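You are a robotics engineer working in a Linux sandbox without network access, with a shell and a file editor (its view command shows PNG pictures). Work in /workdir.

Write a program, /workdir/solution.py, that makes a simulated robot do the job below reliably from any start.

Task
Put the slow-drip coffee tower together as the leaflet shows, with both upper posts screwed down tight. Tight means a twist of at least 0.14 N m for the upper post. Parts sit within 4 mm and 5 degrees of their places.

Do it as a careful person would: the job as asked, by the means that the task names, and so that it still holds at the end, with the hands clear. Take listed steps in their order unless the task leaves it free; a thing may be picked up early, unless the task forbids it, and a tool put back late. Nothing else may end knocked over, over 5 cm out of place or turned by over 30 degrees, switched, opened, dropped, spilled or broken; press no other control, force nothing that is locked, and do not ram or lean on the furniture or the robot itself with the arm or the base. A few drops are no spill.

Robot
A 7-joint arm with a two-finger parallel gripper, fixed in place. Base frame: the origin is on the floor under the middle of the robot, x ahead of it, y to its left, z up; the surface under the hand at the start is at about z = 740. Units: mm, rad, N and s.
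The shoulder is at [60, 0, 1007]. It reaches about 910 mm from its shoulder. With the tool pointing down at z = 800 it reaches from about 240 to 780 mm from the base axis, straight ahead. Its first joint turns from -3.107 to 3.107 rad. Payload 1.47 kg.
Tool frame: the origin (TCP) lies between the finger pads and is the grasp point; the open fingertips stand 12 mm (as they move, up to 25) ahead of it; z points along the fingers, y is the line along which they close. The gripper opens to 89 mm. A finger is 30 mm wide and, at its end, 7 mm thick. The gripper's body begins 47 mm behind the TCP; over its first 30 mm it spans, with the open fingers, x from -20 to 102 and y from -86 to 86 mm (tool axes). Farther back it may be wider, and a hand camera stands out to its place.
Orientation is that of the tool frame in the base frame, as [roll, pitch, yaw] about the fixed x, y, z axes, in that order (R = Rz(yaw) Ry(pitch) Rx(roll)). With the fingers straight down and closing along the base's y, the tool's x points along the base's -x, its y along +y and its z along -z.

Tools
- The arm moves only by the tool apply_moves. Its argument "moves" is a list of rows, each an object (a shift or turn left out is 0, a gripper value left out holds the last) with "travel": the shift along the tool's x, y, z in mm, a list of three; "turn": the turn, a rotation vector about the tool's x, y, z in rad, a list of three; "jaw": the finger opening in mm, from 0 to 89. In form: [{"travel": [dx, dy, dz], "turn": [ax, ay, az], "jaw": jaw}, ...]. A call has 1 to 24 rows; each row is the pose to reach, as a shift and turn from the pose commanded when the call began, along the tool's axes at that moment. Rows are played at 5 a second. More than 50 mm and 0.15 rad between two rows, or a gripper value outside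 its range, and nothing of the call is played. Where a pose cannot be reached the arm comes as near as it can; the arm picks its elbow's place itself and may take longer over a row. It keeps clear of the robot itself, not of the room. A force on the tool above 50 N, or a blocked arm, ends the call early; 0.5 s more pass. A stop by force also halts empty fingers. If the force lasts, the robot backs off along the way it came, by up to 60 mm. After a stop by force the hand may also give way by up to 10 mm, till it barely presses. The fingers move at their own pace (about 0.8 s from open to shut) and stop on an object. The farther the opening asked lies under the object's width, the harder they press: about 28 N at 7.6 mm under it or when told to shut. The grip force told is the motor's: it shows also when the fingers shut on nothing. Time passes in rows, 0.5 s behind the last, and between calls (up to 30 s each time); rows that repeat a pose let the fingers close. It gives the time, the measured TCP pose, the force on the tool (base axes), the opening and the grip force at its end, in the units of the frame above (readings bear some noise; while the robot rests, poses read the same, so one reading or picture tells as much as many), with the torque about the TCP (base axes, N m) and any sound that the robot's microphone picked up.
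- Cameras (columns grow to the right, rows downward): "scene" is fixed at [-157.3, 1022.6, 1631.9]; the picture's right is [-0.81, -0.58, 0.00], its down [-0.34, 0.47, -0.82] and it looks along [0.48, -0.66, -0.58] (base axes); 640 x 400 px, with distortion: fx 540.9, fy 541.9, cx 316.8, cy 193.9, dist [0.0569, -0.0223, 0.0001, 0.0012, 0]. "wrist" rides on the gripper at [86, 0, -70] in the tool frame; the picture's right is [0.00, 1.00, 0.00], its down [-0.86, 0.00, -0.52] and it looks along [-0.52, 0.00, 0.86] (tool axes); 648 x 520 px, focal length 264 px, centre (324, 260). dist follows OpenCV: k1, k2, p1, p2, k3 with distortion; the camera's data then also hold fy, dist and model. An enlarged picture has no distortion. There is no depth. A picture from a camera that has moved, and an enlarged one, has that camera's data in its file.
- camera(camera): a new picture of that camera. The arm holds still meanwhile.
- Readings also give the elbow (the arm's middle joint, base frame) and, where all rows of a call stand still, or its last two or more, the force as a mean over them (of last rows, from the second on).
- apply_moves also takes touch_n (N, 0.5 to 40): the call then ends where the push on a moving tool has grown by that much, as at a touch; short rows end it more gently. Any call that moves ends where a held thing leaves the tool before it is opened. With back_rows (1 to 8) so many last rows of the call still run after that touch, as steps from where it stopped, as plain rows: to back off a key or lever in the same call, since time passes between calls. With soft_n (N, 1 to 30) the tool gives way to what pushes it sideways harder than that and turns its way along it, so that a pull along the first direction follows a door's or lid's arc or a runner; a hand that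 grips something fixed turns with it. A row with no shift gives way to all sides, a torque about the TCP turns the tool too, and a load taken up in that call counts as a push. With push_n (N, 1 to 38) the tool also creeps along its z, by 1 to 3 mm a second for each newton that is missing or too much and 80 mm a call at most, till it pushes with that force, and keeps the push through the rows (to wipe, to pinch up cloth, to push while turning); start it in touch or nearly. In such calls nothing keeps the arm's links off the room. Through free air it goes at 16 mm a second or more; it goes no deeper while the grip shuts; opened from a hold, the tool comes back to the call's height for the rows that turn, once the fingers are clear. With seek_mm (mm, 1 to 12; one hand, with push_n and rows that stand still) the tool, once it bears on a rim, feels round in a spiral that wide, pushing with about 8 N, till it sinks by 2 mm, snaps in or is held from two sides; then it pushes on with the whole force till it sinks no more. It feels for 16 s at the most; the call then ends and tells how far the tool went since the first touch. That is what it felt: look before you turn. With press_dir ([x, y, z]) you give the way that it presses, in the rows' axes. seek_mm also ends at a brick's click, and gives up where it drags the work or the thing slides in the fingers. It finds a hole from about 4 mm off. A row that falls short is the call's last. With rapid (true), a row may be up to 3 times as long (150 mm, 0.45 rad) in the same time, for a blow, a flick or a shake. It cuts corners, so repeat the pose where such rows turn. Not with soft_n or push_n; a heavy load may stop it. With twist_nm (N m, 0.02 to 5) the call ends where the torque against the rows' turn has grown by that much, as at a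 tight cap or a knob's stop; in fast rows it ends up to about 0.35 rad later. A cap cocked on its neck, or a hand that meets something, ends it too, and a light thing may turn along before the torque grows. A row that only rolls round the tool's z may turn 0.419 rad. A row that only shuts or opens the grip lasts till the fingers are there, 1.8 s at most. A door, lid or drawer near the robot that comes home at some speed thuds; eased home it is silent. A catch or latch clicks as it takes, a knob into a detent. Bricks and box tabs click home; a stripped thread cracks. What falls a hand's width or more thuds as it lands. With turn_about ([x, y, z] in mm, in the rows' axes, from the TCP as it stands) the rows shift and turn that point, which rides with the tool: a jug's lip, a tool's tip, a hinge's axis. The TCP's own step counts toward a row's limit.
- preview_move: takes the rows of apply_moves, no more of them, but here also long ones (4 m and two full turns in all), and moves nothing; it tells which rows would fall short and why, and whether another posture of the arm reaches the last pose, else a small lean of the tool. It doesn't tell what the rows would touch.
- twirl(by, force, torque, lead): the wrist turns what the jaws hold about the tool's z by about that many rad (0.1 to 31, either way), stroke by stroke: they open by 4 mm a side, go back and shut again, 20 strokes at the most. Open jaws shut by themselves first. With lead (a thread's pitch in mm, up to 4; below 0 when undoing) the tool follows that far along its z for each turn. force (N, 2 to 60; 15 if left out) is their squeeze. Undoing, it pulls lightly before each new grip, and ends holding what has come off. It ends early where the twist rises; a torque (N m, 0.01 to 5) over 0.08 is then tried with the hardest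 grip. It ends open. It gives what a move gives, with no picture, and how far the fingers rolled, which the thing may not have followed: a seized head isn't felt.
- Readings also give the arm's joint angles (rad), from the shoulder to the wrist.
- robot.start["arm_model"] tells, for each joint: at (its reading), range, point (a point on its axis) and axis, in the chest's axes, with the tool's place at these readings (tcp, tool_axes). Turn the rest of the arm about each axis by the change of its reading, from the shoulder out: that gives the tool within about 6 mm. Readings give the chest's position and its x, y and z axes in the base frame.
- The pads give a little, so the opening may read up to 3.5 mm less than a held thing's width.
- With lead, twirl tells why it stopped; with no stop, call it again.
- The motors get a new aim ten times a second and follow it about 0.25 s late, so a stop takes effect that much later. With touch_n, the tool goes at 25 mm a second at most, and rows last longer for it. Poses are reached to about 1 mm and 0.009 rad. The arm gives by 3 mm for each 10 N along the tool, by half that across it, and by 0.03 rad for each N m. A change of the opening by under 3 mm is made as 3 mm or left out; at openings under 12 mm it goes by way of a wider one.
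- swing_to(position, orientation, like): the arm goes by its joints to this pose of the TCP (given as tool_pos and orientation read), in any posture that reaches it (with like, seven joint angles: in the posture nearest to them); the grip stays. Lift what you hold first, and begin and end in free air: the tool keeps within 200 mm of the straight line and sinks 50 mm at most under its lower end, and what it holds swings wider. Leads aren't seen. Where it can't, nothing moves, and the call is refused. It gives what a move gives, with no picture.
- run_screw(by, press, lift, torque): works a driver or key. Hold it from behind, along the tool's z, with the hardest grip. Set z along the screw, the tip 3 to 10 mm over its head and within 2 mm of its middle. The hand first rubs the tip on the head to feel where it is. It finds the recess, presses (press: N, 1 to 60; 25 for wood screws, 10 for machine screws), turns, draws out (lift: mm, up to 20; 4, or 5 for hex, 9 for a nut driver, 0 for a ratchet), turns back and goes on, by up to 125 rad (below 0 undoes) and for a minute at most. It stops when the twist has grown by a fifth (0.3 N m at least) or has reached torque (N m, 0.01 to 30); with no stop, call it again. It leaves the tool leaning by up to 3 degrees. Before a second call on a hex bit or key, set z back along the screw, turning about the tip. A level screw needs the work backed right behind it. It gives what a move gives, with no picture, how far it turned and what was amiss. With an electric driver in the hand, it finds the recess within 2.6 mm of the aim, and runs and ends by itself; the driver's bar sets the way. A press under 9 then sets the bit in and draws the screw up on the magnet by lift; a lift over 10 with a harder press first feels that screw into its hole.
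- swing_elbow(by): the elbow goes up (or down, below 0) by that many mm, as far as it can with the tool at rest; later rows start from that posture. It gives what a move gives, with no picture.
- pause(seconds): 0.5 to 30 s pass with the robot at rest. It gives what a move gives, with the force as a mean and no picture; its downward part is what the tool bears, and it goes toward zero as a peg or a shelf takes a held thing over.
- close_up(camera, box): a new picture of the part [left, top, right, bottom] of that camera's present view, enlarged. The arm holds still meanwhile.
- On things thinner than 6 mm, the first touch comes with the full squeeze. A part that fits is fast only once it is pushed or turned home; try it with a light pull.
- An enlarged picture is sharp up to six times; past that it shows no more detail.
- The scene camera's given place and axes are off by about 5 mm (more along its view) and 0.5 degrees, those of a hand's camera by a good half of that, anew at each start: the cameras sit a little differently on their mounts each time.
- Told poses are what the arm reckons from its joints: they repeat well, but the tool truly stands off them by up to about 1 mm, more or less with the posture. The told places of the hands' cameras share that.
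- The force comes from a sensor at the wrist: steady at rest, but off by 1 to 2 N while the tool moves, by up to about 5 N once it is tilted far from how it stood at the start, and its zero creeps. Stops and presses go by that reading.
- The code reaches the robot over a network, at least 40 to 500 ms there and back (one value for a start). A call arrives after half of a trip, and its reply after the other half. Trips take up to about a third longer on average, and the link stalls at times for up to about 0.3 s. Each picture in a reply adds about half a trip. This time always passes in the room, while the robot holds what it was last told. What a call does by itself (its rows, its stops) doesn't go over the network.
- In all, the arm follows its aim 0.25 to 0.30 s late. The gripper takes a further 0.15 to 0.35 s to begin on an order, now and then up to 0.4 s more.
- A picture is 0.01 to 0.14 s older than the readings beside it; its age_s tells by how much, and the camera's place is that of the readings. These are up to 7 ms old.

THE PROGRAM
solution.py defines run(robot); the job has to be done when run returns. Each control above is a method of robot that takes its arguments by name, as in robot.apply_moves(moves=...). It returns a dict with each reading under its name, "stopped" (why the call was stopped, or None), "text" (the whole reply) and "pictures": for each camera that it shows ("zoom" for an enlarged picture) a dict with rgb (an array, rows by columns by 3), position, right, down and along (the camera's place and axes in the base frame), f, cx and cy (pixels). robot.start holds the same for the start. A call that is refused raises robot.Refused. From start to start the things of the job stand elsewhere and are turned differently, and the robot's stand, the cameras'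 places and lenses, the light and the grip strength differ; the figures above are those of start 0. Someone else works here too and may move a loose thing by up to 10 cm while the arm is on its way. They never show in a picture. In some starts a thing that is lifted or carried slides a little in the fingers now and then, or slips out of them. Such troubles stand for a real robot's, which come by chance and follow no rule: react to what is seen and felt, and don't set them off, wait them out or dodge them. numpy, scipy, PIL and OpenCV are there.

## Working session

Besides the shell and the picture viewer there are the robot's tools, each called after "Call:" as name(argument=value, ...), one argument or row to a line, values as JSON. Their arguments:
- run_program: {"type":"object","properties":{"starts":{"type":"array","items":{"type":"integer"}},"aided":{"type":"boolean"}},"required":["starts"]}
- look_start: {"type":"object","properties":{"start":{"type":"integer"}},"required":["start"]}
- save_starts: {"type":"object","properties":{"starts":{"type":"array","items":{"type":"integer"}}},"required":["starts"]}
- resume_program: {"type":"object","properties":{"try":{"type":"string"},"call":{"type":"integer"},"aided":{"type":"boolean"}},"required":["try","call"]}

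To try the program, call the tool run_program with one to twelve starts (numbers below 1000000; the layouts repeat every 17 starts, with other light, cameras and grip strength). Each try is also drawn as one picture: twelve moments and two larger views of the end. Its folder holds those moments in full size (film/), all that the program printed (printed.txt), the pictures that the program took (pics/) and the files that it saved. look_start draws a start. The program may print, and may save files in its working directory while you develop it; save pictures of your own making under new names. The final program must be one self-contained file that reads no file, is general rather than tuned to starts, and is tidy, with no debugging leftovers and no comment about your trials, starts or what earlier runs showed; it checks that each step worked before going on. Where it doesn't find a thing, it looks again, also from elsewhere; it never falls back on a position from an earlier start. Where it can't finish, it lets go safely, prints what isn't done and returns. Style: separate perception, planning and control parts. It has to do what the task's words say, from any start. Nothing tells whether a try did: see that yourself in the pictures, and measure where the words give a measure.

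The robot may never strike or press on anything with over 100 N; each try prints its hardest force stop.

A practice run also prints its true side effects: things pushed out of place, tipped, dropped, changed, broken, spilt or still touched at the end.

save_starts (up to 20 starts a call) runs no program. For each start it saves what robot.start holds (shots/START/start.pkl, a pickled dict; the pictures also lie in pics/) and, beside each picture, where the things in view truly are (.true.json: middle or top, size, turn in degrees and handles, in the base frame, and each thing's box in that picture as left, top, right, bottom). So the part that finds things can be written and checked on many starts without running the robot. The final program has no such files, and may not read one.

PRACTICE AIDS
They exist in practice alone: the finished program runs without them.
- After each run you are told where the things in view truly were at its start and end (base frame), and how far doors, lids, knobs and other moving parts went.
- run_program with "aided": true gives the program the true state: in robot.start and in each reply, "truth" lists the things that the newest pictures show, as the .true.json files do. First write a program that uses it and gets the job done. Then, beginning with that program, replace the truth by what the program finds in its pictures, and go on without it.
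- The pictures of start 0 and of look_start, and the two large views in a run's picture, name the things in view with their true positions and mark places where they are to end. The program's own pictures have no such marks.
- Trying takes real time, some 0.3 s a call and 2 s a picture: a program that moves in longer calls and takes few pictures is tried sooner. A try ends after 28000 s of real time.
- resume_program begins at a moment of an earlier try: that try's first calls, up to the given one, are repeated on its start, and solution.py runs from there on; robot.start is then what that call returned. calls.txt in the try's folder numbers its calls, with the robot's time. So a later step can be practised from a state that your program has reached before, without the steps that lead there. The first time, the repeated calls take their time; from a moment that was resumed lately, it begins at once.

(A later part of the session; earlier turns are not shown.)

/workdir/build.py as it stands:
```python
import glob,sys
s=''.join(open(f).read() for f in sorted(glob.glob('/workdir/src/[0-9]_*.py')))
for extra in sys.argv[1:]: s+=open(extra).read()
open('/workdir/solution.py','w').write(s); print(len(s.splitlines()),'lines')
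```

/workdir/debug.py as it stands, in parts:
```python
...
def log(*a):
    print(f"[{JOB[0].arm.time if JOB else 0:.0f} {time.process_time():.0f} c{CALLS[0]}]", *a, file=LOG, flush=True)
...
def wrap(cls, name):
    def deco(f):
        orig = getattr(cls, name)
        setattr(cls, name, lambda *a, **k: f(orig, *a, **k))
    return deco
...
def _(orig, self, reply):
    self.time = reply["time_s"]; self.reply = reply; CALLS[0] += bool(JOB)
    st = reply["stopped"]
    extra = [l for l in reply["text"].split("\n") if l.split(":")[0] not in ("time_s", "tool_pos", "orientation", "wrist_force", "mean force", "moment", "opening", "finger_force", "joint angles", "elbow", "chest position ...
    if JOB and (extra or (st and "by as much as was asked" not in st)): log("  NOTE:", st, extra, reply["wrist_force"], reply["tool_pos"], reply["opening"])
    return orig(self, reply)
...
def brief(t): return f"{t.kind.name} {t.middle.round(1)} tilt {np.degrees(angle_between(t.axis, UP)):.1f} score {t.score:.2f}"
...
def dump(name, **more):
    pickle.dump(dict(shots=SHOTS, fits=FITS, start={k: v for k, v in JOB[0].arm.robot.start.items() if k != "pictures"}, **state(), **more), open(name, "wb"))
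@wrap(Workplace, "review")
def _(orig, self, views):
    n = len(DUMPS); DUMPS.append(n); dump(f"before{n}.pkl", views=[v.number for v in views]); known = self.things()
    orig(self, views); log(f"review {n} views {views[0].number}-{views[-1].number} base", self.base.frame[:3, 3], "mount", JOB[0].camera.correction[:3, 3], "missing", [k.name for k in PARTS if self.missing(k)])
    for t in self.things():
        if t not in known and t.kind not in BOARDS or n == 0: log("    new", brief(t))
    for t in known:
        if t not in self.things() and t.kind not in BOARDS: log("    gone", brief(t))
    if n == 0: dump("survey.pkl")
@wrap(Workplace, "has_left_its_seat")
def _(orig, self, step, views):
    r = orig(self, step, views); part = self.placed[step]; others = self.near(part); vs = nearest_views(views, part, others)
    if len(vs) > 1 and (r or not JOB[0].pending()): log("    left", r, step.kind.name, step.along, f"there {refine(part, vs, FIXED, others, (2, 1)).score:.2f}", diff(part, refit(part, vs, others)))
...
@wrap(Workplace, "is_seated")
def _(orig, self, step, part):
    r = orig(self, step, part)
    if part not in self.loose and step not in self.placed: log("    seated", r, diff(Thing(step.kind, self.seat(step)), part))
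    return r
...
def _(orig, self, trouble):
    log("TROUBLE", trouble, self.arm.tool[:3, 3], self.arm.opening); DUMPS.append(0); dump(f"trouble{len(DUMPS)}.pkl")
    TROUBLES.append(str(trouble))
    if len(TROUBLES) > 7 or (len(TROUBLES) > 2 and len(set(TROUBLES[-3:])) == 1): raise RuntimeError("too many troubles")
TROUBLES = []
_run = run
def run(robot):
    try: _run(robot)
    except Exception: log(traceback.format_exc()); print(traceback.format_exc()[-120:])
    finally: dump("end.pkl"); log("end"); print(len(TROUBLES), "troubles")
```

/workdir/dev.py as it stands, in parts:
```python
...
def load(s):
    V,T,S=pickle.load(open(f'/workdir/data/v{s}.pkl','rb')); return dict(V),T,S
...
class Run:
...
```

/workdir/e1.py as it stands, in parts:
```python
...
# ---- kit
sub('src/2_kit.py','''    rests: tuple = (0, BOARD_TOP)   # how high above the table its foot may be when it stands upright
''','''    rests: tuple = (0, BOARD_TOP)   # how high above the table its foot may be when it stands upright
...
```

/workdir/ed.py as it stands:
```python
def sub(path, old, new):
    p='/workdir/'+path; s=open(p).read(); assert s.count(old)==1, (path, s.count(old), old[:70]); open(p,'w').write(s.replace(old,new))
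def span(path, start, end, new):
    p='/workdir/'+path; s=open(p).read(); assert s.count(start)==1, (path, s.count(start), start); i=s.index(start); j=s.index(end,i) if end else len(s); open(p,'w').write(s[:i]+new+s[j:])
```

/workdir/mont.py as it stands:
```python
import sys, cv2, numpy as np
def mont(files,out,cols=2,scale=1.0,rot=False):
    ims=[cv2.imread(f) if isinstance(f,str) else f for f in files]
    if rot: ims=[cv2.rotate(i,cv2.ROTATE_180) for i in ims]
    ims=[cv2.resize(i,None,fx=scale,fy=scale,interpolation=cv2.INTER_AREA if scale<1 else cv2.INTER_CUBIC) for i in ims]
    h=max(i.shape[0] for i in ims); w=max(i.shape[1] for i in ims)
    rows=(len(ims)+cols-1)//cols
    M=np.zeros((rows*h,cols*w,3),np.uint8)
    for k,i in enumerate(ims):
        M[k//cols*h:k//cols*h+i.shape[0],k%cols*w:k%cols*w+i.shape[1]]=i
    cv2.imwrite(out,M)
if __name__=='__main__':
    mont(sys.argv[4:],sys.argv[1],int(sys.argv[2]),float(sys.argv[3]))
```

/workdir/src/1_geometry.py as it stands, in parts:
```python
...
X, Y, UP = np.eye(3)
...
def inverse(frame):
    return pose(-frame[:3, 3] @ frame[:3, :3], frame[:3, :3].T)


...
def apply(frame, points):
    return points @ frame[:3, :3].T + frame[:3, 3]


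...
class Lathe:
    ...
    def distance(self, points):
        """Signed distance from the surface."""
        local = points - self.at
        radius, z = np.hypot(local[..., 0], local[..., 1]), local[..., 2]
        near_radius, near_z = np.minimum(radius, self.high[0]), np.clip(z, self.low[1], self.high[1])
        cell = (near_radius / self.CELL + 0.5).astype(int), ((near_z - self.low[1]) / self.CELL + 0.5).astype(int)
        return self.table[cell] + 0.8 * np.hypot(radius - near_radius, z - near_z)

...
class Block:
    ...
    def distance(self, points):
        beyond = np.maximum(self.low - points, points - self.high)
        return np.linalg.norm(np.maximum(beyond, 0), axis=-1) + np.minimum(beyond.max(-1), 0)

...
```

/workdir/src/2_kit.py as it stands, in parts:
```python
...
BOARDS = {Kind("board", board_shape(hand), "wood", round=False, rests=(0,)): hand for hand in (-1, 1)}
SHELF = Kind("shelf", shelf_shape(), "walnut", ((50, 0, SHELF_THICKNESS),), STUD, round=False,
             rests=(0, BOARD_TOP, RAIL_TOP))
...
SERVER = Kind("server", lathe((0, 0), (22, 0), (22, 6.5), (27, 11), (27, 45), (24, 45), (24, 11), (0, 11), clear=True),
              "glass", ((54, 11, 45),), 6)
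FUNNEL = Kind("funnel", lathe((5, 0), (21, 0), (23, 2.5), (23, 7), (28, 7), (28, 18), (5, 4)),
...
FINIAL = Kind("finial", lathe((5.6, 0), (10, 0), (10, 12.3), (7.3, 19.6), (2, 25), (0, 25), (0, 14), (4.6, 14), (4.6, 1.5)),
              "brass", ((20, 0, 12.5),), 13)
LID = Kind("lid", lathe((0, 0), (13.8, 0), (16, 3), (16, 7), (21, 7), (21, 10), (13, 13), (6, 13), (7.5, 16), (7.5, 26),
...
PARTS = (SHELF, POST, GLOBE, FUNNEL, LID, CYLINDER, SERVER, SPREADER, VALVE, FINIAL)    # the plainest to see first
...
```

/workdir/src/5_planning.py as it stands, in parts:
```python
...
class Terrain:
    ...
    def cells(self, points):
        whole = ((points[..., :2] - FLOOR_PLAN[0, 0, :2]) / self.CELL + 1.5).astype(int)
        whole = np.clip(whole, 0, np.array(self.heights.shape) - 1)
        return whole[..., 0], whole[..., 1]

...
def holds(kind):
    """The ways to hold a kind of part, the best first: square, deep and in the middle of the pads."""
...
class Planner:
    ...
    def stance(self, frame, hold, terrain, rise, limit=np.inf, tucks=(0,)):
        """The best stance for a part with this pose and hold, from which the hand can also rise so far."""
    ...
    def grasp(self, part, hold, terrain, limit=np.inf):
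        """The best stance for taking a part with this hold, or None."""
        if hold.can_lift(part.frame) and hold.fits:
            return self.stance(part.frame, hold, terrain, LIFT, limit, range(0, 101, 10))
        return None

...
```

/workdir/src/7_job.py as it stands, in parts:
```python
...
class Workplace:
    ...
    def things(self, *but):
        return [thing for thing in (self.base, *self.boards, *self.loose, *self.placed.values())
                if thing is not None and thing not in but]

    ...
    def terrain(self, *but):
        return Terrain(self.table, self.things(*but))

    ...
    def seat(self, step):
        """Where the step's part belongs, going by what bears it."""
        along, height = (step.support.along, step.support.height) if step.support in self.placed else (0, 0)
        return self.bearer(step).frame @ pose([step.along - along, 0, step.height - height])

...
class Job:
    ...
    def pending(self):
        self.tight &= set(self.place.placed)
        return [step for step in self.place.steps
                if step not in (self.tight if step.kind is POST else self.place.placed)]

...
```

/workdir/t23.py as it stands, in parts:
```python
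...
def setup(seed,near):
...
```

```bash
cat /tmp/bash_jobs.1000/4c6878574769/stdout /tmp/bash_jobs.1000/4c6878574769/stderr
```

```text
12 trials 4 bad 12 regrasp; max time 276
10 start6 finial tilt 90 at [ 69. -96.  10.] r 718: self->90 self->90 self->90 self->90 self->90 LOOP 270s
19 start6 shelf tilt 0 at [  30. -134.    4.] r 684: valve->0 globe->0 STUCK 57s
50 start2 finial tilt 90 at [ 69. 129.  10.] r 497: self->90 self->90 self->90 self->90 self->90 LOOP 276s
59 start2 finial tilt 90 at [-140.  354.   20.] r 608: self->90 self->90 self->90 self->90 self->90 LOOP 276s
real	9m57.658s
5 start2 valve tilt 180 at [-36.  62.  17.] r 621: globe->0 self->120 direct c7 tuck 0 52s
7 start4 lid tilt 130 at [-88. -38.  26.] r 514: self->65 tuck 30 direct c3 tuck 0 5s
9 start0 cylinder tilt 180 at [ -27. -138.   34.] r 566: self->90 direct c5 tuck 0 106s
11 start7 funnel tilt 180 at [110. -95.  19.] r 488: self->120 self->0 direct c6 tuck 0 43s
12 start8 valve tilt 180 at [-49. -50.  30.] r 605: self->90 direct c8 tuck 0 11s
37 start6 funnel tilt 180 at [ -55. -359.   19.] r 678: self->120 direct c10 tuck 0 25s
43 start4 spreader tilt 120 at [ 52. 300.  22.] r 642: self->90 direct c10 tuck 0 11s
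1 start6 spreader tilt 120 at [-120.  376.   22.] r 661: self->50 direct c4 tuck 0 33s
```

```bash
cd /workdir; cat > e6.py <<'E'
from ed import *
sub('src/2_kit.py','"brass", ((20, 0, 12.5),), 13)','"brass", ((20, 0, 12.5),), 13, rights_from=30)')
sub('src/2_kit.py','"glass", ((54, 11, 45),), 6)','"glass", ((54, 11, 45),), 6, rights_from=35)')
E
python3 e6.py; cat > t24.py <<'E'
from t23 import *
name,j,pl,step,part=setup(19,0); T=j.terrain(); print(part.frame[:3,3]-j.table.height*UP, apply(inverse(j.base.frame),part.frame[:3,3]), part.frame[:3,0]@j.base.frame[:3,:3])
G=[h for h in holds(SHELF) if pl.grasp(part,h,T)]; print(len(G),[ (h.frame[:3,3].round(),h.frame[0,2].round(1)) for h in G[:5]])
print([bool(pl.stance(j.seat(step),h,T,33)) for h in G[:20]], step.height)
E
python3 t24.py; timeout 500 python3 t23.py 0 10 50 59;  cat tmp/t23_0.txt
```

```text
[568.28 380.22   0.1 ] [  29.87 -134.06    0.34] [ 1.    0.07 -0.  ]
0 []
[] 178.0
3 trials 0 bad 3 regrasp; max time 36

10 start6 finial tilt 90 at [ 69. -96.  10.] r 718: self->30 direct c6 tuck 0 34s
50 start2 finial tilt 90 at [ 69. 129.  10.] r 497: self->30 direct c5 tuck 0 36s
59 start2 finial tilt 90 at [-140.  354.   20.] r 608: self->30 direct c5 tuck 0 32s
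```

```bash
cd /workdir; cat >> t24.py <<'E'
print(T.heights[T.cells(part.points)].max()-j.table.height, [(o.kind.name,o.distance(part.points).min().round()) for o in j.things() if o.distance(part.points).min()<60])
E
python3 t24.py | tail -1; cat > e7.py <<'E'
from ed import *
sub('debug.py','''    for t in self.things():
        if t not in known and t.kind not in BOARDS or n == 0: log("    new", brief(t))''','''    for t in self.things():
        if t not in known and t.kind not in BOARDS or n == 0: log("    new", brief(t))''')
sub('debug.py','''    if len(TROUBLES) > 7 or (len(TROUBLES) > 2 and len(set(TROUBLES[-3:])) == 1): raise''','''    if len(TROUBLES) > 14 or (len(TROUBLES) > 3 and len(set(TROUBLES[-4:])) == 1 and "slipped" not in TROUBLES[-1]): raise''')
sub('debug.py','''TROUBLES = []
''','''TROUBLES = []
@wrap(Arm, "swing")
def _(orig, self, tool, joints):
    q = self.joints; r = orig(self, tool, joints)
    if not r or np.abs(q - joints).max() > 0.45 and JOB[0].has_bearings: log("    swing", r, q, joints)
    return r
TRUTH = {}
@wrap(Camera, "close_up")
def _(orig, self, points, border):
    if not hasattr(self.robot, "wrapped"):
        class R:
            wrapped = True
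            def __init__(s, r): s.r = r
            def __getattr__(s, n): return getattr(s.r, n)
            def close_up(s, **k):
                reply = s.r.close_up(**k); TRUTH[len(SHOTS)] = reply.get("truth"); return reply
        self.robot = R(self.robot)
    return orig(self, points, border)
''')
sub('debug.py','pickle.dump(dict(shots=SHOTS,','pickle.dump(dict(truth=TRUTH, shots=SHOTS,')
sub('debug.py','''    if JOB and (extra or (st and "by as much as was asked" not in st)): log(''','''    extra = [l[:200] for l in extra if not l.startswith(("stopped in row", "truth", "stops so far"))]
    if JOB and (extra or (st and "by as much as was asked" not in st)): log(''')
E
python3 e7.py; python3 build.py debug.py; (nice python3 t23.py 1 100 150 > tmp/near.out 2>&1 &)
```

```text
-1.4914013604538923e-05 [('base', np.float64(52.0)), ('board', np.float64(7.0)), ('globe', np.float64(45.0)), ('valve', np.float64(17.0))]
2060 lines
```

Call:
run_program(
  starts=[1,2,3,4],
)

```text
start 1: the program ran to its end; ended at 1573 s after 668 calls; force stops 0; side effects: none; picture: runs/017_start1/film.png
truly, at the start (base frame, mm): tower base middle [411.0, 456.0, 793.0], turned 42.0 degrees; drip server middle [52.0, 479.0, 762.0], turned -136.0 degrees; server funnel middle [-83.0, 655.0, 749.0], turned 11.0 degrees; grounds cylinder middle [167.0, 663.0, 786.0], turned -45.0 degrees; drip spreader middle [34.0, 590.0, 763.0], turned -3.0 degrees; drip valve middle [143.0, 554.0, 767.0], turned -89.0 degrees; water globe middle [227.0, 603.0, 790.0], turned -45.0 degrees; globe lid middle [-49.0, 576.0, 754.0], turned 124.0 degrees; post finial middle [12.0, 725.0, 749.0], turned -2.0 degrees; tower shelf middle [219.0, 714.0, 762.0], turned -45.0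 degrees; drip server middle [433.0, 200.0, 772.0], turned -45.0 degrees; server funnel middle [493.0, 139.0, 759.0], turned -45.0 degrees; grounds cylinder middle [626.0, 39.0, 774.0], turned -77.0 degrees; drip spreader middle [577.0, 94.0, 763.0], turned -128.0 degrees; drip valve middle [402.0, 251.0, 757.0], turned -153.0 degrees; water globe middle [532.0, 299.0, 790.0], turned -45.0 degrees
truly, at the end (base frame, mm): tower base middle [411.0, 456.0, 793.0], turned 42.0 degrees; drip server middle [444.0, 486.0, 774.0], turned -150.0 degrees; server funnel middle [444.0, 486.0, 799.0], turned -87.0 degrees; grounds cylinder middle [378.0, 426.0, 851.0], turned -83.0 degrees; drip spreader middle [379.0, 426.0, 886.0], turned -35.0 degrees; drip valve middle [445.0, 486.0, 927.0], turned -107.0 degrees; water globe middle [227.0, 603.0, 790.0], turned -45.0 degrees; globe lid middle [-49.0, 576.0, 754.0], turned 124.0 degrees; post finial middle [200.0, 388.0, 752.0], turned -140.0 degrees; tower shelf middle [411.0, 456.0, 922.0], turned -138.0 degrees; drip server middle [377.0, 425.0, 774.0], turned -77.0 degrees; server funnel middle [377.0, 425.0, 799.0], turned -8.0 degrees; grounds cylinder middle [445.0, 486.0, 851.0], turned -30.0 degrees; drip spreader middle [445.0, 487.0, 886.0], turned -93.0 degrees; drip valve middle [378.0, 426.0, 927.0], turned -123.0 degrees; water globe middle [532.0, 299.0, 790.0], turned -45.0 degrees
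**k))
                                       ~^^^^^^^^^^^^^^^
TypeError: _() got an unexpected keyword argument 'slack'

1 troubles

start 2: the program ran to its end; ended at 1518 s after 629 calls; force stops 0; side effects: none; picture: runs/017_start2/film.png
truly, at the start (base frame, mm): tower base middle [607.0, 177.0, 793.0], turned -27.0 degrees; drip server middle [490.0, 377.0, 772.0], turned -76.0 degrees; server funnel middle [475.0, 461.0, 759.0], turned -157.0 degrees; grounds cylinder middle [637.0, 450.0, 786.0], turned -90.0 degrees; drip spreader middle [594.0, 634.0, 753.0], turned -81.0 degrees; drip valve middle [567.0, 413.0, 767.0], turned -75.0 degrees; water globe middle [637.0, 365.0, 790.0], turned -90.0 degrees; globe lid middle [443.0, 574.0, 755.0], turned 1.0 degrees; post finial middle [554.0, 490.0, 762.0], turned 22.0 degrees; tower shelf middle [710.0, 450.0, 762.0], turned -90.0 degrees; drip server middle [497.0, -65.0, 772.0], turned -90.0 degrees; server funnel middle [497.0, -150.0, 759.0], turned -90.0 degrees; grounds cylinder middle [637.0, -150.0, 786.0], turned -90.0 degrees; drip spreader middle [497.0, -235.0, 763.0], turned -90.0 degrees; drip valve middle [624.0, -87.0, 767.0], turned -81.0 degrees; water globe middle [623.0, 28.0, 774.0], turned 174.0 degrees
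truly, at the end (base frame, mm): tower base middle [607.0, 177.0, 793.0], turned -27.0 degrees; drip server middle [566.0, 197.0, 774.0], turned -150.0 degrees; server funnel middle [566.0, 198.0, 799.0], turned 180.0 degrees; grounds cylinder middle [647.0, 157.0, 851.0], turned -130.0 degrees; drip spreader middle [567.0, 197.0, 886.0], turned -112.0 degrees; drip valve middle [568.0, 198.0, 927.0], turned -112.0 degrees; water globe middle [569.0, 198.0, 966.0], turned -105.0 degrees; globe lid middle [569.0, 198.0, 1007.0], turned -22.0 degrees; post finial middle [511.0, 226.0, 938.0], turned 1.0 degrees; tower shelf middle [607.0, 177.0, 829.0], turned 153.0 degrees; drip server middle [648.0, 156.0, 774.0], turned -25.0 degrees; server funnel middle [647.0, 155.0, 799.0], turned -53.0 degrees; grounds cylinder middle [567.0, 197.0, 851.0], turned -62.0 degrees; drip spreader middle [647.0, 157.0, 886.0], turned -47.0 degrees; drip valve middle [648.0, 157.0, 927.0], turned -53.0 degrees; water globe middle [649.0, 156.0, 966.0], turned -177.0 degrees
**k))
                                       ~^^^^^^^^^^^^^^^
TypeError: _() got an unexpected keyword argument 'slack'

0 troubles

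start 3: the program ran to its end; ended at 992 s after 464 calls; force stops 0; side effects: none; picture: runs/017_start3/film.png
truly, at the start (base frame, mm): tower base middle [520.0, 134.0, 793.0], turned 11.0 degrees; drip server middle [341.0, 309.0, 768.0], turned -98.0 degrees; server funnel middle [457.0, 378.0, 759.0], turned 109.0 degrees; grounds cylinder middle [537.0, 400.0, 786.0], turned -90.0 degrees; drip spreader middle [490.0, 507.0, 763.0], turned -165.0 degrees; drip valve middle [312.0, 382.0, 757.0], turned 88.0 degrees; water globe middle [537.0, 315.0, 790.0], turned -90.0 degrees; globe lid middle [335.0, 540.0, 754.0], turned -136.0 degrees; post finial middle [503.0, 574.0, 752.0], turned 102.0 degrees; tower shelf middle [610.0, 400.0, 762.0], turned -90.0 degrees; drip server middle [374.0, -60.0, 770.0], turned 154.0 degrees; server funnel middle [414.0, -373.0, 749.0], turned 156.0 degrees; grounds cylinder middle [403.0, -204.0, 784.0], turned 38.0 degrees; drip spreader middle [450.0, -285.0, 763.0], turned 41.0 degrees; drip valve middle [558.0, -12.0, 757.0], turned -70.0 degrees; water globe middle [537.0, -115.0, 790.0], turned -90.0 degrees
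truly, at the end (base frame, mm): tower base middle [520.0, 134.0, 793.0], turned 11.0 degrees; drip server middle [565.0, 142.0, 774.0], turned -53.0 degrees; server funnel middle [475.0, 125.0, 799.0], turned 137.0 degrees; grounds cylinder middle [478.0, 126.0, 851.0], turned -120.0 degrees; drip spreader middle [478.0, 126.0, 886.0], turned 165.0 degrees; drip valve middle [312.0, 382.0, 757.0], turned 88.0 degrees; water globe middle [537.0, 315.0, 790.0], turned -90.0 degrees; globe lid middle [335.0, 540.0, 754.0], turned -136.0 degrees; post finial middle [503.0, 574.0, 752.0], turned 102.0 degrees; tower shelf middle [521.0, 134.0, 829.0], turned -170.0 degrees; drip server middle [476.0, 125.0, 774.0], turned -104.0 degrees; server funnel middle [564.0, 141.0, 799.0], turned 79.0 degrees; grounds cylinder middle [566.0, 142.0, 851.0], turned 38.0 degrees; drip spreader middle [567.0, 142.0, 886.0], turned 95.0 degrees; drip valve middle [467.0, 18.0, 752.0], turned -8.0 degrees; water globe middle [537.0, -115.0, 790.0], turned -90.0 degrees
**k))
                                       ~^^^^^^^^^^^^^^^
TypeError: _() got an unexpected keyword argument 'slack'

1 troubles

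start 4: the program ran to its end; ended at 1282 s after 650 calls; force stops 0; side effects: none; picture: runs/017_start4/film.png
truly, at the start (base frame, mm): tower base middle [487.0, 326.0, 793.0], turned -132.0 degrees; drip server middle [136.0, 384.0, 762.0], turned -177.0 degrees; server funnel middle [65.0, 463.0, 749.0], turned 163.0 degrees; grounds cylinder middle [244.0, 585.0, 786.0], turned -47.0 degrees; drip spreader middle [59.0, 651.0, 753.0], turned -135.0 degrees; drip valve middle [6.0, 506.0, 757.0], turned 62.0 degrees; water globe middle [303.0, 523.0, 790.0], turned -47.0 degrees; globe lid middle [197.0, 516.0, 764.0], turned 135.0 degrees; post finial middle [96.0, 550.0, 762.0], turned 25.0 degrees; tower shelf middle [298.0, 635.0, 762.0], turned -47.0 degrees; drip server middle [470.0, 149.0, 772.0], turned 165.0 degrees; server funnel middle [595.0, 37.0, 759.0], turned -139.0 degrees; grounds cylinder middle [663.0, 168.0, 786.0], turned -45.0 degrees; drip spreader middle [763.0, 68.0, 759.0], turned 152.0 degrees; drip valve middle [587.0, 161.0, 767.0], turned 57.0 degrees; water globe middle [602.0, 228.0, 790.0], turned -45.0 degrees
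truly, at the end (base frame, mm): tower base middle [487.0, 327.0, 793.0], turned -132.0 degrees; drip server middle [518.0, 360.0, 774.0], turned 157.0 degrees; server funnel middle [518.0, 360.0, 799.0], turned 149.0 degrees; grounds cylinder middle [518.0, 360.0, 851.0], turned -127.0 degrees; drip spreader middle [518.0, 360.0, 886.0], turned -46.0 degrees; drip valve middle [519.0, 361.0, 927.0], turned 9.0 degrees; water globe middle [519.0, 361.0, 966.0], turned -75.0 degrees; globe lid middle [520.0, 361.0, 1007.0], turned 105.0 degrees; post finial middle [561.0, 406.0, 938.0], turned -28.0 degrees; tower shelf middle [488.0, 327.0, 922.0], turned -133.0 degrees; drip server middle [457.0, 293.0, 774.0], turned 179.0 degrees; server funnel middle [458.0, 293.0, 799.0], turned -100.0 degrees; grounds cylinder middle [458.0, 293.0, 851.0], turned -8.0 degrees; drip spreader middle [458.0, 293.0, 886.0], turned -170.0 degrees; drip valve middle [458.0, 295.0, 927.0], turned 58.0 degrees; water globe middle [458.0, 295.0, 966.0], turned -39.0 degrees
**k))
                                       ~^^^^^^^^^^^^^^^
TypeError: _() got an unexpected keyword argument 'slack'

0 troubles
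```

```bash
cd /workdir; cat > e8.py <<'E'
from ed import *
sub('debug.py','''def _(orig, self, step, part):
    r = orig(self, step, part)
    if part not''','''def _(orig, self, step, part, slack=1):
    r = orig(self, step, part, slack)
    if slack == 1 and part not''')
E
python3 e8.py; for s in 1 3; do grep -B7 "TROUBLE" runs/017_start$s/log.txt | cut -c1-230; echo; done; grep -c swing runs/017_*/log.txt; grep -h "SLID\|SEEK" runs/017_*/log.txt | cut -c1-120; cat tmp/near.out
```

```text
[1228 173 c522]     new finial [193.1 392.5 752.1] tilt 2.5 score 0.58
[1228 173 c522]     gone finial [203. 387. 754.] tilt 30.1 score 0.00
[1228 173 c522] STEP finial -108.0
[1228 178 c522]   take finial [193.1 392.5 752.1] tilt 2.5 score 0.58 costs 2.6 2.1 1.8 foot [11.    0.   28.99] ax [ 0.  0. -1.]
[1244 178 c528]     measure finial [133, 134] d [ 0.   -0.35  0.79] [1.1 2.3 0. ] score 0.82
[1250 178 c531]     taken 20.0
[1252 178 c532]   NOTE: stopped in row 6: the held thing left the tool; the commanded pose is now the measured one [] [0.3, 0.3, -0.9] [203.0, 387.1, 946.4] 0.0
[1252 178 c532] TROUBLE a move fell short (stopped in row 6: the held thing left the tool; the commanded pose is now the measured one) [203.  387.1 946.4] 0.0

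[940 131 c435]     hand 109 d [0.35 0.05 0.36] [-0.   0.1  0. ] score 0.75
[944 131 c438]     hand 110 d [-0.1  -0.25 -0.1 ] [ 0.  -0.1  0. ] score 0.72
[950 131 c440]     lower from [-0.1  -0.21 27.88] to [0.1  0.29 0.18] calls 1 50.0
[954 131 c443]     seated True d [0.1  0.17 0.03] [-0.   0.  -0.1] score 0.81
[954 131 c443] STEP valve -45.0
[954 140 c443]   take valve [558.2 -12.4 757.1] tilt 0.0 score 0.60 costs 1.9 0.4 0.8 foot [-0.   0.  50.4] ax [ 0.  0. -1.]
[971 140 c450]     measure valve [112, 113] None
[971 140 c450] TROUBLE a valve is not where it was [557.8 -11.5 818.2] 35.9

runs/017_start1/log.txt:3
runs/017_start2/log.txt:0
runs/017_start3/log.txt:3
runs/017_start4/log.txt:2
[867 119 c339]     SLID 88 d [-0.34 -0.26  4.58] [-0.   2.3  0. ] score 0.74
[312 57 c174]     SLID 49 d [-0.32  0.24  3.04] [-0.  -0.5  0. ] score 0.79
[353 60 c199]     SLID 56 d [ 0.18 -0.05  2.35] [-0.   2.2 -0.3] score 0.81
[557 65 c262]     SLID 72 d [-0.56  0.46 13.6 ] [-0.   0.1  0. ] score 0.71
[1008 111 c476]     SLID 123 d [-0.99 -0.06  4.92] [-0.   0.8 -0. ] score 0.80
39 trials 7 bad 20 regrasp; max time 163
100 start6 finial tilt 90 at [-63. -69.  10.] r 583: STUCK 7s
110 start7 shelf tilt 0 at [121.  46.  16.] r 361: STUCK 17s
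129 start8 shelf tilt 0 at [129. -50.  17.] r 750: STUCK 3s
132 start3 globe tilt 180 at [-63.  73.  34.] r 485: WAY[1 1 0] self->90 direct c7 tuck 0 33s
133 start4 spreader tilt 120 at [ 36. -41.  24.] r 632: globe->90 STUCK 64s
136 start6 lid tilt 0 at [-85. -35.  26.] r 560: STUCK 5s
149 start2 post tilt 90 at [-118.  -43.   22.] r 750: globe->90 STUCK 102s
```

```bash
cd /workdir; cat > inject.py <<'E'

# ---- practice only: opens the fingers on purpose to exercise the recovery
RNG = [None]; FUSE = [None]; DROPPED = Counter(); MAXT[0] = 45
class Dropper:
    def __init__(s, r): s.r = r
    def __getattr__(s, n): return getattr(s.r, n)
    def apply_moves(s, moves, **k):
        if FUSE[0] is None or k or "jaw" in moves[0] or not JOB[0].hold: return s.r.apply_moves(moves=moves, **k)
        if FUSE[0] >= len(moves):
            FUSE[0] -= len(moves); return s.r.apply_moves(moves=moves, **k)
        n, FUSE[0] = FUSE[0], None
        moves = [dict(m) for m in moves[:n + 3]]; moves[n]["jaw"] = min(89, JOB[0].hold.width + 14)
        s.r.apply_moves(moves=moves); reply = s.r.apply_moves(moves=[{"jaw": 0.0}]); log("  INJECT", JOB[0].hold.kind.name, reply["tool_pos"])
        return {**reply, "stopped": "injected slipped"}
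@wrap(Job, "take")
def _(orig, self, part, tr):
    if RNG[0] is None: RNG[0] = np.random.default_rng(int(abs(self.place.base.frame[0, 3]) * 1000)); self.arm.robot = Dropper(self.arm.robot)
    FUSE[0] = None; orig(self, part, tr); step = self.pending()[0]
    if not DROPPED[step] and RNG[0].random() < 0.55: DROPPED[step] += 1; FUSE[0] = int(RNG[0].integers(1, 22))
E
cat > e9.py <<'E'
from ed import *
sub('debug.py','len(TROUBLES) > 14 or','len(TROUBLES) > MAXT[0] or')
sub('debug.py','TROUBLES = []\n','TROUBLES = []; MAXT = [14]\n')
sub('debug.py','''    if n == 0: dump("survey.pkl")''','''    if n == 0: dump("survey.pkl")
    truth = {(t["name"], tuple(t["middle"])): t for v in views for t in TRUTH.get(v.number) or [] if "middle" in t}
    for t in truth.values():
        if t["name"].split()[-1] in [k.name for k in PARTS] and min(np.linalg.norm(o.middle - t["middle"]) for o in self.things()) > 5: log("    UNKNOWN", {k: v for k, v in t.items() if k not in ("box", "size")})''')
E
python3 e9.py; python3 build.py debug.py inject.py; python3 - <<'E'
import json,glob
f=sorted(glob.glob('/workdir/shots/*/pics/*wrist*.true.json'))[0]; d=json.load(open(f)); print(str(d)[:700])
E
```

```text
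2082 lines
{'time_s': 0.0, 'things': [{'name': 'tower base', 'centre': [522.0, 74.0, 793.0], 'size': [260.0, 100.0, 106.0], 'yaw': -152.0, 'tilt': 0, 'foot_top_z': [740.0, 846.0], 'box': [279, 144, 399, 312]}, {'name': 'drip server', 'centre': [369.0, 248.0, 772.0], 'size': [54.0, 54.0, 45.0], 'yaw': 34.0, 'tilt': 0, 'foot_top_z': [750.0, 795.0], 'box': [455, 109, 511, 157]}, {'name': 'server funnel', 'centre': [365.0, 435.0, 759.0], 'size': [56.0, 56.0, 18.0], 'yaw': -154.0, 'tilt': 0, 'foot_top_z': [750.0, 768.0], 'box': [587, 103, 641, 150]}, {'name': 'grounds cylinder', 'centre': [537.0, 350.0, 786.0], 'size': [44.0, 44.0, 68.0], 'yaw': -90.0, 'tilt': 0, 'foot_top_z': [752.0, 820.0], 'box': [497, 2
```

```bash
cd /workdir; cat > e10.py <<'E'
from ed import *
span('debug.py','    truth = {(t["name"]','@wrap(Workplace, "has_left','''    try:
        for t in truths(views).values():
            if t["name"].split()[-1] in [k.name for k in PARTS] and min(np.linalg.norm(o.middle - t["centre"]) for o in self.things()) > 5: log("    UNKNOWN", t["name"], t["centre"], t["yaw"], t["tilt"])
        if not JOB[0].pending():
            for t in truths(views).values(): log("    TRUE", t["name"], apply(inverse(self.base.frame), np.array(t["centre"])).round(1), t["tilt"])
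    except Exception: log(traceback.format_exc(), str(TRUTH.get(views[0].number))[:300])
def truths(views):
    lists = [TRUTH.get(v.number) or [] for v in views]
    return {(t["name"], tuple(t["centre"])): t for l in lists for t in (l["things"] if isinstance(l, dict) else l) if "centre" in t}
''')
E
python3 e10.py; python3 build.py debug.py inject.py; python3 -c "import solution"; rm -f log.txt
```

```text
2088 lines
```

Call:
run_program(
  starts=[5,9,10],
  aided=true,
)

```text
start 5: the program ran to its end; ended at 1851 s after 794 calls; force stops 0; side effects: drip post was dropped, not set down; drip valve was dropped, not set down; drip basket was dropped, not set down; picture: runs/018_start5/film.png
truly, at the start (base frame, mm): tower base middle [377.0, 433.0, 793.0], turned 38.0 degrees; drip server middle [13.0, 501.0, 762.0], turned -142.0 degrees; server funnel middle [92.0, 449.0, 749.0], turned 77.0 degrees; grounds cylinder middle [170.0, 671.0, 786.0], turned -42.0 degrees; drip spreader middle [0.0, 690.0, 760.0], turned 159.0 degrees; drip valve middle [147.0, 609.0, 767.0], turned -4.0 degrees; water globe middle [233.0, 614.0, 790.0], turned -42.0 degrees; globe lid middle [-42.0, 578.0, 754.0], turned -153.0 degrees; post finial middle [104.0, 664.0, 762.0], turned 140.0 degrees; tower shelf middle [219.0, 725.0, 762.0], turned -42.0 degrees; drip server middle [433.0, 199.0, 772.0], turned -45.0 degrees; server funnel middle [493.0, 139.0, 759.0], turned -45.0 degrees; grounds cylinder middle [752.0, 170.0, 774.0], turned 136.0 degrees; drip spreader middle [573.0, 54.0, 763.0], turned -30.0 degrees; drip valve middle [426.0, 279.0, 757.0], turned 5.0 degrees; water globe middle [457.0, 338.0, 766.0], turned 49.0 degrees
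truly, at the end (base frame, mm): tower base middle [377.0, 432.0, 793.0], turned 38.0 degrees; drip server middle [413.0, 460.0, 774.0], turned -176.0 degrees; server funnel middle [341.0, 406.0, 799.0], turned 53.0 degrees; grounds cylinder middle [342.0, 405.0, 851.0], turned -112.0 degrees; drip spreader middle [412.0, 460.0, 886.0], turned 88.0 degrees; drip valve middle [342.0, 406.0, 927.0], turned -35.0 degrees; water globe middle [233.0, 614.0, 790.0], turned -42.0 degrees; globe lid middle [-42.0, 578.0, 754.0], turned -153.0 degrees; post finial middle [104.0, 664.0, 762.0], turned 140.0 degrees; tower shelf middle [377.0, 433.0, 922.0], turned -142.0 degrees; drip server middle [341.0, 405.0, 774.0], turned -54.0 degrees; server funnel middle [413.0, 460.0, 799.0], turned -5.0 degrees; grounds cylinder middle [412.0, 460.0, 851.0], turned -164.0 degrees; drip spreader middle [343.0, 406.0, 886.0], turned 30.0 degrees; drip valve middle [320.0, 348.0, 764.0], turned -43.0 degrees; water globe middle [492.0, 172.0, 776.0], turned 14.0 degrees
                                                ^^^^^^^^^^^^^^^^^^^^^^^^^^^^^^^^^^^^^^^
RuntimeError: too many troubles

13 troubles

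start 9: the program ran to its end; ended at 3153 s after 1259 calls; force stops 0; side effects: drip spreader is still touched; picture: runs/018_start9/film.png
truly, at the start (base frame, mm): tower base middle [304.0, 388.0, 793.0], turned -127.0 degrees; drip server middle [93.0, 468.0, 772.0], turned -45.0 degrees; server funnel middle [-71.0, 519.0, 749.0], turned 124.0 degrees; grounds cylinder middle [132.0, 627.0, 786.0], turned -45.0 degrees; drip spreader middle [51.0, 774.0, 753.0], turned 144.0 degrees; drip valve middle [41.0, 419.0, 757.0], turned 144.0 degrees; water globe middle [192.0, 567.0, 790.0], turned -45.0 degrees; globe lid middle [-91.0, 608.0, 759.0], turned -95.0 degrees; post finial middle [-9.0, 620.0, 762.0], turned -46.0 degrees; tower shelf middle [184.0, 679.0, 762.0], turned -45.0 degrees; drip server middle [347.0, 142.0, 769.0], turned 86.0 degrees; server funnel middle [457.0, 104.0, 759.0], turned -45.0 degrees; grounds cylinder middle [634.0, 35.0, 774.0], turned 140.0 degrees; drip spreader middle [518.0, 44.0, 763.0], turned -45.0 degrees; drip valve middle [445.0, 187.0, 767.0], turned -36.0 degrees; water globe middle [446.0, 311.0, 767.0], turned 52.0 degrees
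truly, at the end (base frame, mm): tower base middle [303.0, 386.0, 793.0], turned -126.0 degrees; drip server middle [277.0, 350.0, 774.0], turned -163.0 degrees; server funnel middle [329.0, 421.0, 799.0], turned 39.0 degrees; grounds cylinder middle [276.0, 350.0, 851.0], turned -75.0 degrees; drip spreader middle [342.0, 372.0, 922.0], turned 164.0 degrees; drip valve middle [41.0, 419.0, 757.0], turned 144.0 degrees; water globe middle [171.0, 543.0, 781.0], turned -44.0 degrees; globe lid middle [-91.0, 608.0, 759.0], turned -95.0 degrees; post finial middle [-9.0, 620.0, 762.0], turned -46.0 degrees; tower shelf middle [372.0, 350.0, 744.0], turned -126.0 degrees; drip server middle [330.0, 422.0, 774.0], turned -95.0 degrees; server funnel middle [277.0, 350.0, 799.0], turned 0.0 degrees; grounds cylinder middle [329.0, 422.0, 851.0], turned -145.0 degrees; drip spreader middle [275.0, 350.0, 886.0], turned 5.0 degrees; drip valve middle [445.0, 187.0, 767.0], turned -36.0 degrees; water globe middle [446.0, 311.0, 767.0], turned 52.0 degrees
                                                ^^^^^^^^^^^^^^^^^^^^^^^^^^^^^^^^^^^^^^^
RuntimeError: too many troubles

14 troubles

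start 10: the program ran to its end; ended at 2686 s after 1138 calls; force stops 0; side effects: none; picture: runs/018_start10/film.png
truly, at the start (base frame, mm): tower base middle [456.0, 415.0, 793.0], turned -131.0 degrees; drip server middle [200.0, 436.0, 770.0], turned 140.0 degrees; server funnel middle [109.0, 491.0, 749.0], turned 41.0 degrees; grounds cylinder middle [273.0, 627.0, 786.0], turned -45.0 degrees; drip spreader middle [57.0, 622.0, 753.0], turned 70.0 degrees; drip valve middle [284.0, 518.0, 769.0], turned -45.0 degrees; water globe middle [334.0, 567.0, 790.0], turned -45.0 degrees; globe lid middle [224.0, 578.0, 764.0], turned -45.0 degrees; post finial middle [191.0, 618.0, 762.0], turned 97.0 degrees; tower shelf middle [325.0, 679.0, 762.0], turned -45.0 degrees; drip server middle [521.0, 159.0, 772.0], turned -127.0 degrees; server funnel middle [599.0, 106.0, 759.0], turned -54.0 degrees; grounds cylinder middle [835.0, 44.0, 762.0], turned -142.0 degrees; drip spreader middle [790.0, 62.0, 753.0], turned 110.0 degrees; drip valve middle [469.0, 255.0, 757.0], turned -74.0 degrees; water globe middle [661.0, 175.0, 777.0], turned -152.0 degrees
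truly, at the end (base frame, mm): tower base middle [457.0, 416.0, 793.0], turned -131.0 degrees; drip server middle [486.0, 451.0, 774.0], turned -179.0 degrees; server funnel middle [486.0, 451.0, 799.0], turned 33.0 degrees; grounds cylinder middle [428.0, 383.0, 851.0], turned -93.0 degrees; drip spreader middle [427.0, 384.0, 886.0], turned 35.0 degrees; drip valve middle [486.0, 451.0, 927.0], turned -21.0 degrees; water globe middle [428.0, 385.0, 966.0], turned -62.0 degrees; globe lid middle [429.0, 385.0, 1007.0], turned -69.0 degrees; post finial middle [386.0, 334.0, 938.0], turned 64.0 degrees; tower shelf middle [457.0, 417.0, 829.0], turned -131.0 degrees; drip server middle [427.0, 382.0, 774.0], turned -101.0 degrees; server funnel middle [427.0, 382.0, 799.0], turned -30.0 degrees; grounds cylinder middle [486.0, 451.0, 851.0], turned -148.0 degrees; drip spreader middle [487.0, 452.0, 886.0], turned 112.0 degrees; drip valve middle [428.0, 384.0, 927.0], turned -26.0 degrees; water globe middle [486.0, 451.0, 966.0], turned 117.0 degrees
The tower is complete.
8 troubles
```

```bash
cd /workdir; show(){ grep "INJECT\|TROUBLE\|UNKNOWN\|  new\|gone\|review\|set down\|left True\|Error" $1 | awk '/review 0/{skip=1;next} /review|INJECT|TROUBLE/{skip=0} !skip' | grep -v "injected slipped" | sed 's/ base \[.*missing/ missing/; s/ [0-9]* c[0-9]*\]/]/' | cut -c1-130; }; show runs/018_start5/log.txt; grep TRUE runs/018_start10/log.txt | cut -d']' -f2-
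```

```text
[190]   INJECT server [433.9, 244.3, 871.5]
[211] review 2 views 26-29 missing []
[211]     new server [430.7 217.2 772.5] tilt 0.0 score 0.58
[368]   INJECT funnel [492.6, 139.6, 878.2]
[389] review 4 views 53-56 missing []
[389]     new funnel [490.2 139.3 759.4] tilt 0.0 score 0.87
[460]   INJECT shelf [315.6, 513.2, 895.4]
[486] review 6 views 66-69 missing []
[486]     new shelf [318.6 514.3 744.3] tilt 0.0 score 0.85
[545]   INJECT post [522.8, 322.7, 932.2]
[570] review 8 views 79-82 missing []
[570]     new post [521.9 347.3 759.8] tilt 91.0 score 0.64
[799]   INJECT post [106.7, 726.1, 925.1]
[831] review 10 views 94-97 missing []
[831]     new post [106.3 728.1 803.2] tilt 0.0 score 0.66
[1028]   INJECT cylinder [266.2, 498.9, 929.4]
[1054] review 12 views 109-112 missing []
[1054]     new cylinder [254.1 538.2 774.3] tilt 0.0 score 0.61
[1218]   INJECT spreader [87.0, 665.0, 898.3]
[1252] review 14 views 136-139 missing []
[1252]     new spreader [ 65.2 676.7 763.2] tilt 0.0 score 0.68
[1380]   INJECT valve [254.0, 454.1, 1041.5]
[1404] review 16 views 156-159 missing []
[1404]     new valve [173.  434.9 757.6] tilt 178.9 score 0.59
[1508]   set down [495.46 161.64 777.89] [-0.29  0.82 -0.5 ]
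[1512]   INJECT valve [367.3, 308.9, 1020.2]
[1540] review 18 views 169-172 missing []
[1540]     new valve [321.2 348.4 765.7] tilt 99.0 score 0.52
[1592]   set down [501.95 143.49 778.24] [-0.34  0.94  0.  ]
[1627] review 19 views 176-179 missing []
[1627] TROUBLE no valve can be reached [538.4  37.8 987.5] 68.0
[1696] review 21 views 180-191 missing []
[1696] TROUBLE no valve can be reached [ -80.7  599.1 1047.8] 68.0
[1773] review 23 views 192-203 missing []
[1773] TROUBLE no valve can be reached [ -81.8  597.9 1047.3] 68.0
[1850] review 25 views 204-215 missing []
[1850] TROUBLE no valve can be reached [ -81.4  597.5 1047.4] 68.0
    if len(TROUBLES) > MAXT[0] or (len(TROUBLES) > 3 and len(set(TROUBLES[-4:])) == 1 and "slipped" not in TROUBLES[-1]): raise Ru
RuntimeError: too many troubles
```

```bash
cd /workdir; cat > show.sh <<'E'
grep "INJECT\|TROUBLE\|UNKNOWN\|  new\|gone\|review\|set down\|left True\|^[A-Za-z]*Error\|SLID\|SEEK" $1/log.txt | awk '/review 0/{skip=1;next} /review|INJECT|TROUBLE|SLID|SEEK|set down/{skip=0} !skip' | grep -v "injected slipped" | grep -v "review.*missing \[\]" | sed 's/ base \[.*missing/ missing/; s/ [0-9]* c[0-9]*\]/]/; s/a move fell short (stopped in row [0-9]*: the held thing left the tool[^)]*)/LOST/; s/  */ /g' | cut -c1-110
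E
bash show.sh runs/018_start9; echo; bash show.sh runs/018_start10; python3 - <<'E'
from dev import *
r=Run('018_start10'); print([ (k,str(v)[:300]) for k,v in list(r.truth.items())[-2:]])
E
```

```text
[372] new server [348. 141.9 767.5] tilt 19.9 score 0.55
[428] INJECT server [295.2, 357.4, 897.1]
[455] new server [348.1 331.8 767.9] tilt 20.9 score 0.59
[687] INJECT funnel [224.1, 453.6, 890.5]
[715] new funnel [181.4 474.1 754.6] tilt 18.2 score 0.78
[796] INJECT shelf [355.8, 425.2, 895.7]
[827] new shelf [372.7 349.8 749.9] tilt 0.0 score 0.41
[936] SEEK 10.0 to [-1.74 -3.77 4.22] 20.0
[1096] INJECT post [301.8, 468.0, 1068.6]
[1121] review 9 views 122-125 missing ['post']
[1205] review 10 views 126-137 missing ['post']
[1436] review 11 views 138-169 missing ['post']
[1523] TROUBLE a move fell short (None) [-105.2 470.6 1036.4] 0.0
[1546] review 13 views 181-184 missing ['post']
[1628] review 14 views 185-196 missing ['post']
[1866] review 15 views 197-228 missing ['post']
[1953] TROUBLE a move fell short (None) [-104.9 468.7 1036.8] 0.0
[1977] review 17 views 240-243 missing ['post']
[2060] new post [287.3 584.6 749.8] tilt 89.7 score 0.44
[2126] TROUBLE a base is not where it was [387. 403. 940.7] 19.6
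[2126] set down [249.94 546.9 749.59] [0.71 0.7 0.01]
[2141] SLID 260 d [-3.57 0.22 3.44] [ 0. -1.6 -0.1] score 0.74
[2187] new post [292.6 583.7 749.3] tilt 90.3 score 0.63
[2187] gone post [287.5 584.8 747.7] tilt 89.8 score 0.00
[2230] TROUBLE a base is not where it was [249.2 444.2 973.7] 19.1
[2230] set down [254.54 546.3 749.63] [0.72 0.7 0. ]
[2351] SEEK 10.0 to [1.04 0.35 0.18] 19.6
[2649] INJECT spreader [479.0, 130.4, 1014.9]
[2671] new spreader [508.5 78.7 762.6] tilt 0.0 score 0.73
[2767] INJECT spreader [215.0, 596.9, 954.1]
[2800] new globe [171.2 543.7 780.9] tilt 73.4 score 0.68
[2800] new spreader [329.5 589.7 750.6] tilt 121.3 score 0.56
[2800] gone globe [192.6 567.2 789.5] tilt 0.0 score 0.79
[2854] set down [ 53.09 563.61 762.51] [ 0.76 -0.09 0.64]
[2896] new spreader [ 49.1 573.4 762.6] tilt 0.0 score 0.69
[2896] gone spreader [ 62.8 563.1 771.1] tilt 50.1 score 0.00
[2930] TROUBLE a cylinder is not where it was [343.1 372.8 951.2] 12.1
[2930] set down [ 49.6 573.43 750.2 ] [-0. -0. 1.]
[3004] TROUBLE a cylinder is not where it was [342.9 373.2 950.6] 11.7
[3004] set down [ 50.22 573.58 750.15] [-0. -0. 1.]
[3080] TROUBLE a cylinder is not where it was [343.4 372.8 951. ] 11.7
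[3080] set down [ 50.02 574.55 750.15] [-0. -0. 1.]
[3153] TROUBLE a cylinder is not where it was [342.5 371.7 949.9] 11.7
 if len(TROUBLES) > MAXT[0] or (len(TROUBLES) > 3 and len(set(TROUBLES[-4:])) == 1 and "slipped" not in TROUBL
RuntimeError: too many troubles

[345] review 1 views 24-55 missing ['server']
[437] review 2 views 56-67 missing ['server']
[508] TROUBLE no server is to be found [427.2 381.9 839.3] 65.5
[528] review 4 views 75-78 missing ['server']
[613] new server [199.1 436.1 770.2] tilt 26.6 score 0.53
[717] INJECT funnel [599.3, 106.5, 879.3]
[745] new funnel [599. 106.7 759.2] tilt 0.0 score 0.80
[782] SLID 108 d [0.34 0.01 3.25] [ 0. 0.2 -0. ] score 0.78
[1378] set down [566.46 299.32 762.34] [-0.51 0.86 0. ]
[1381] INJECT cylinder [767.1, 102.8, 911.8]
[1416] new cylinder [785.1 105. 783.7] tilt 179.7 score 0.58
[1474] set down [566.46 299.32 762.34] [-0.51 0.86 0. ]
[1486] SLID 158 d [-1. 0.57 2.94] [ 0. -0.7 0. ] score 0.73
[1577] set down [561.89 294.78 762.34] [-0.51 0.86 0. ]
[1578] SLID 165 d [-1.13 0.02 1.71] [-0. -0.9 0. ] score 0.68
[1783] INJECT spreader [658.6, 294.6, 931.1]
[1816] new spreader [656.5 292.6 763.3] tilt 0.0 score 0.64
[1889] INJECT shelf [712.2, 289.8, 899.9]
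[1922] new shelf [757.2 244. 762.2] tilt 0.0 score 0.69
[2002] SLID 214 d [-1.36 0.32 1.52] [-0. 1.5 0. ] score 0.76
[2043] INJECT valve [448.0, 408.7, 1044.8]
[2072] review 17 views 219-222 missing ['lid']
[2072] new valve [422.3 442.4 769.3] tilt 0.0 score 0.59
[2072] gone lid [223. 578.2 763.9] tilt 0.0 score 0.65
[2165] new lid [223.3 578. 764.3] tilt 0.0 score 0.69
[2231] SLID 239 d [-0.99 -0.47 1.85] [-0. -1.1 -0. ] score 0.72
[2318] SEEK 10.0 to [2.51 1.13 0.52] 18.5
[2491] INJECT lid [223.5, 578.5, 889.8]
[2528] new lid [223.2 575.4 764.3] tilt 0.0 score 0.69
[2582] INJECT lid [658.1, 127.4, 890.5]
[2619] new lid [676. 123. 764.3] tilt 0.0 score 0.70
[]
```

```bash
cd /workdir; sed -i 's/if not hasattr(self.robot, "wrapped"):/if type(self.robot).__name__ != "R":/' debug.py; cat t15.py; grep -n "measure cylinder.*None\|measure base.*None" runs/018_start9/log.txt | cut -c1-90
```

```text
from dev import *
# t15.py size run:view run:view ... : crops round the fitted thing
size=int(sys.argv[1]); ims=[]; R={}
for a in sys.argv[2:]:
    d,n,*m=a.split(':'); n=int(n); r=R.setdefault(d,None) or Run(d); R[d]=r
    for kind,nums,t,oth in r.fits:
        if n in nums:
            t=unpack(t); oth=[unpack(o) for o in oth] if kind=='measure' else []
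            v=r.view(n); h=r.shots[n]['hold']
            if h and kind=='measure': v.mask(Thing(BYNAME[h[0]],v.tool@h[1]))
            ims.append(crop(v,t,size,float(m[0]) if m else 1.4,others=oth,dot=14))
            print(a,t.kind.name,round(refine(t,[v],FIXED,oth,(1,)).score,2), v.outline(t,120,oth)[2].sum(),end='; ')
c=max(1,1300//size)
while len(ims)%c and len(ims)>c: ims.append(0*ims[0])
cv2.imwrite('tmp/a.png',np.vstack([np.hstack(ims[i:i+c]) for i in range(0,len(ims),c)]))
166:[2126 439 c836]     measure base [258, 259] None
178:[2230 451 c882]     measure base [267, 268] None
261:[2930 537 c1140]     measure cylinder [325, 326] None
271:[3004 545 c1173]     measure cylinder [334, 335] None
281:[3080 553 c1208]     measure cylinder [343, 344] None
291:[3153 561 c1240]     measure cylinder [352, 353] None
```

```bash
cd /workdir; python3 t15.py 420 018_start9:258:1.2 018_start9:259:1.2 018_start9:268:1.2 018_start9:325:2 018_start9:326:2 018_start9:353:2
```

```text
018_start9:258:1.2 base 0.28 15.0; 018_start9:259:1.2 base 0.05 7.0; 018_start9:268:1.2 base 0.16 16.5; 018_start9:325:2 cylinder 0.24 167.39999999999998; 018_start9:326:2 cylinder 0.29 164.5; 018_start9:353:2 cylinder 0.31 163.8; 
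```

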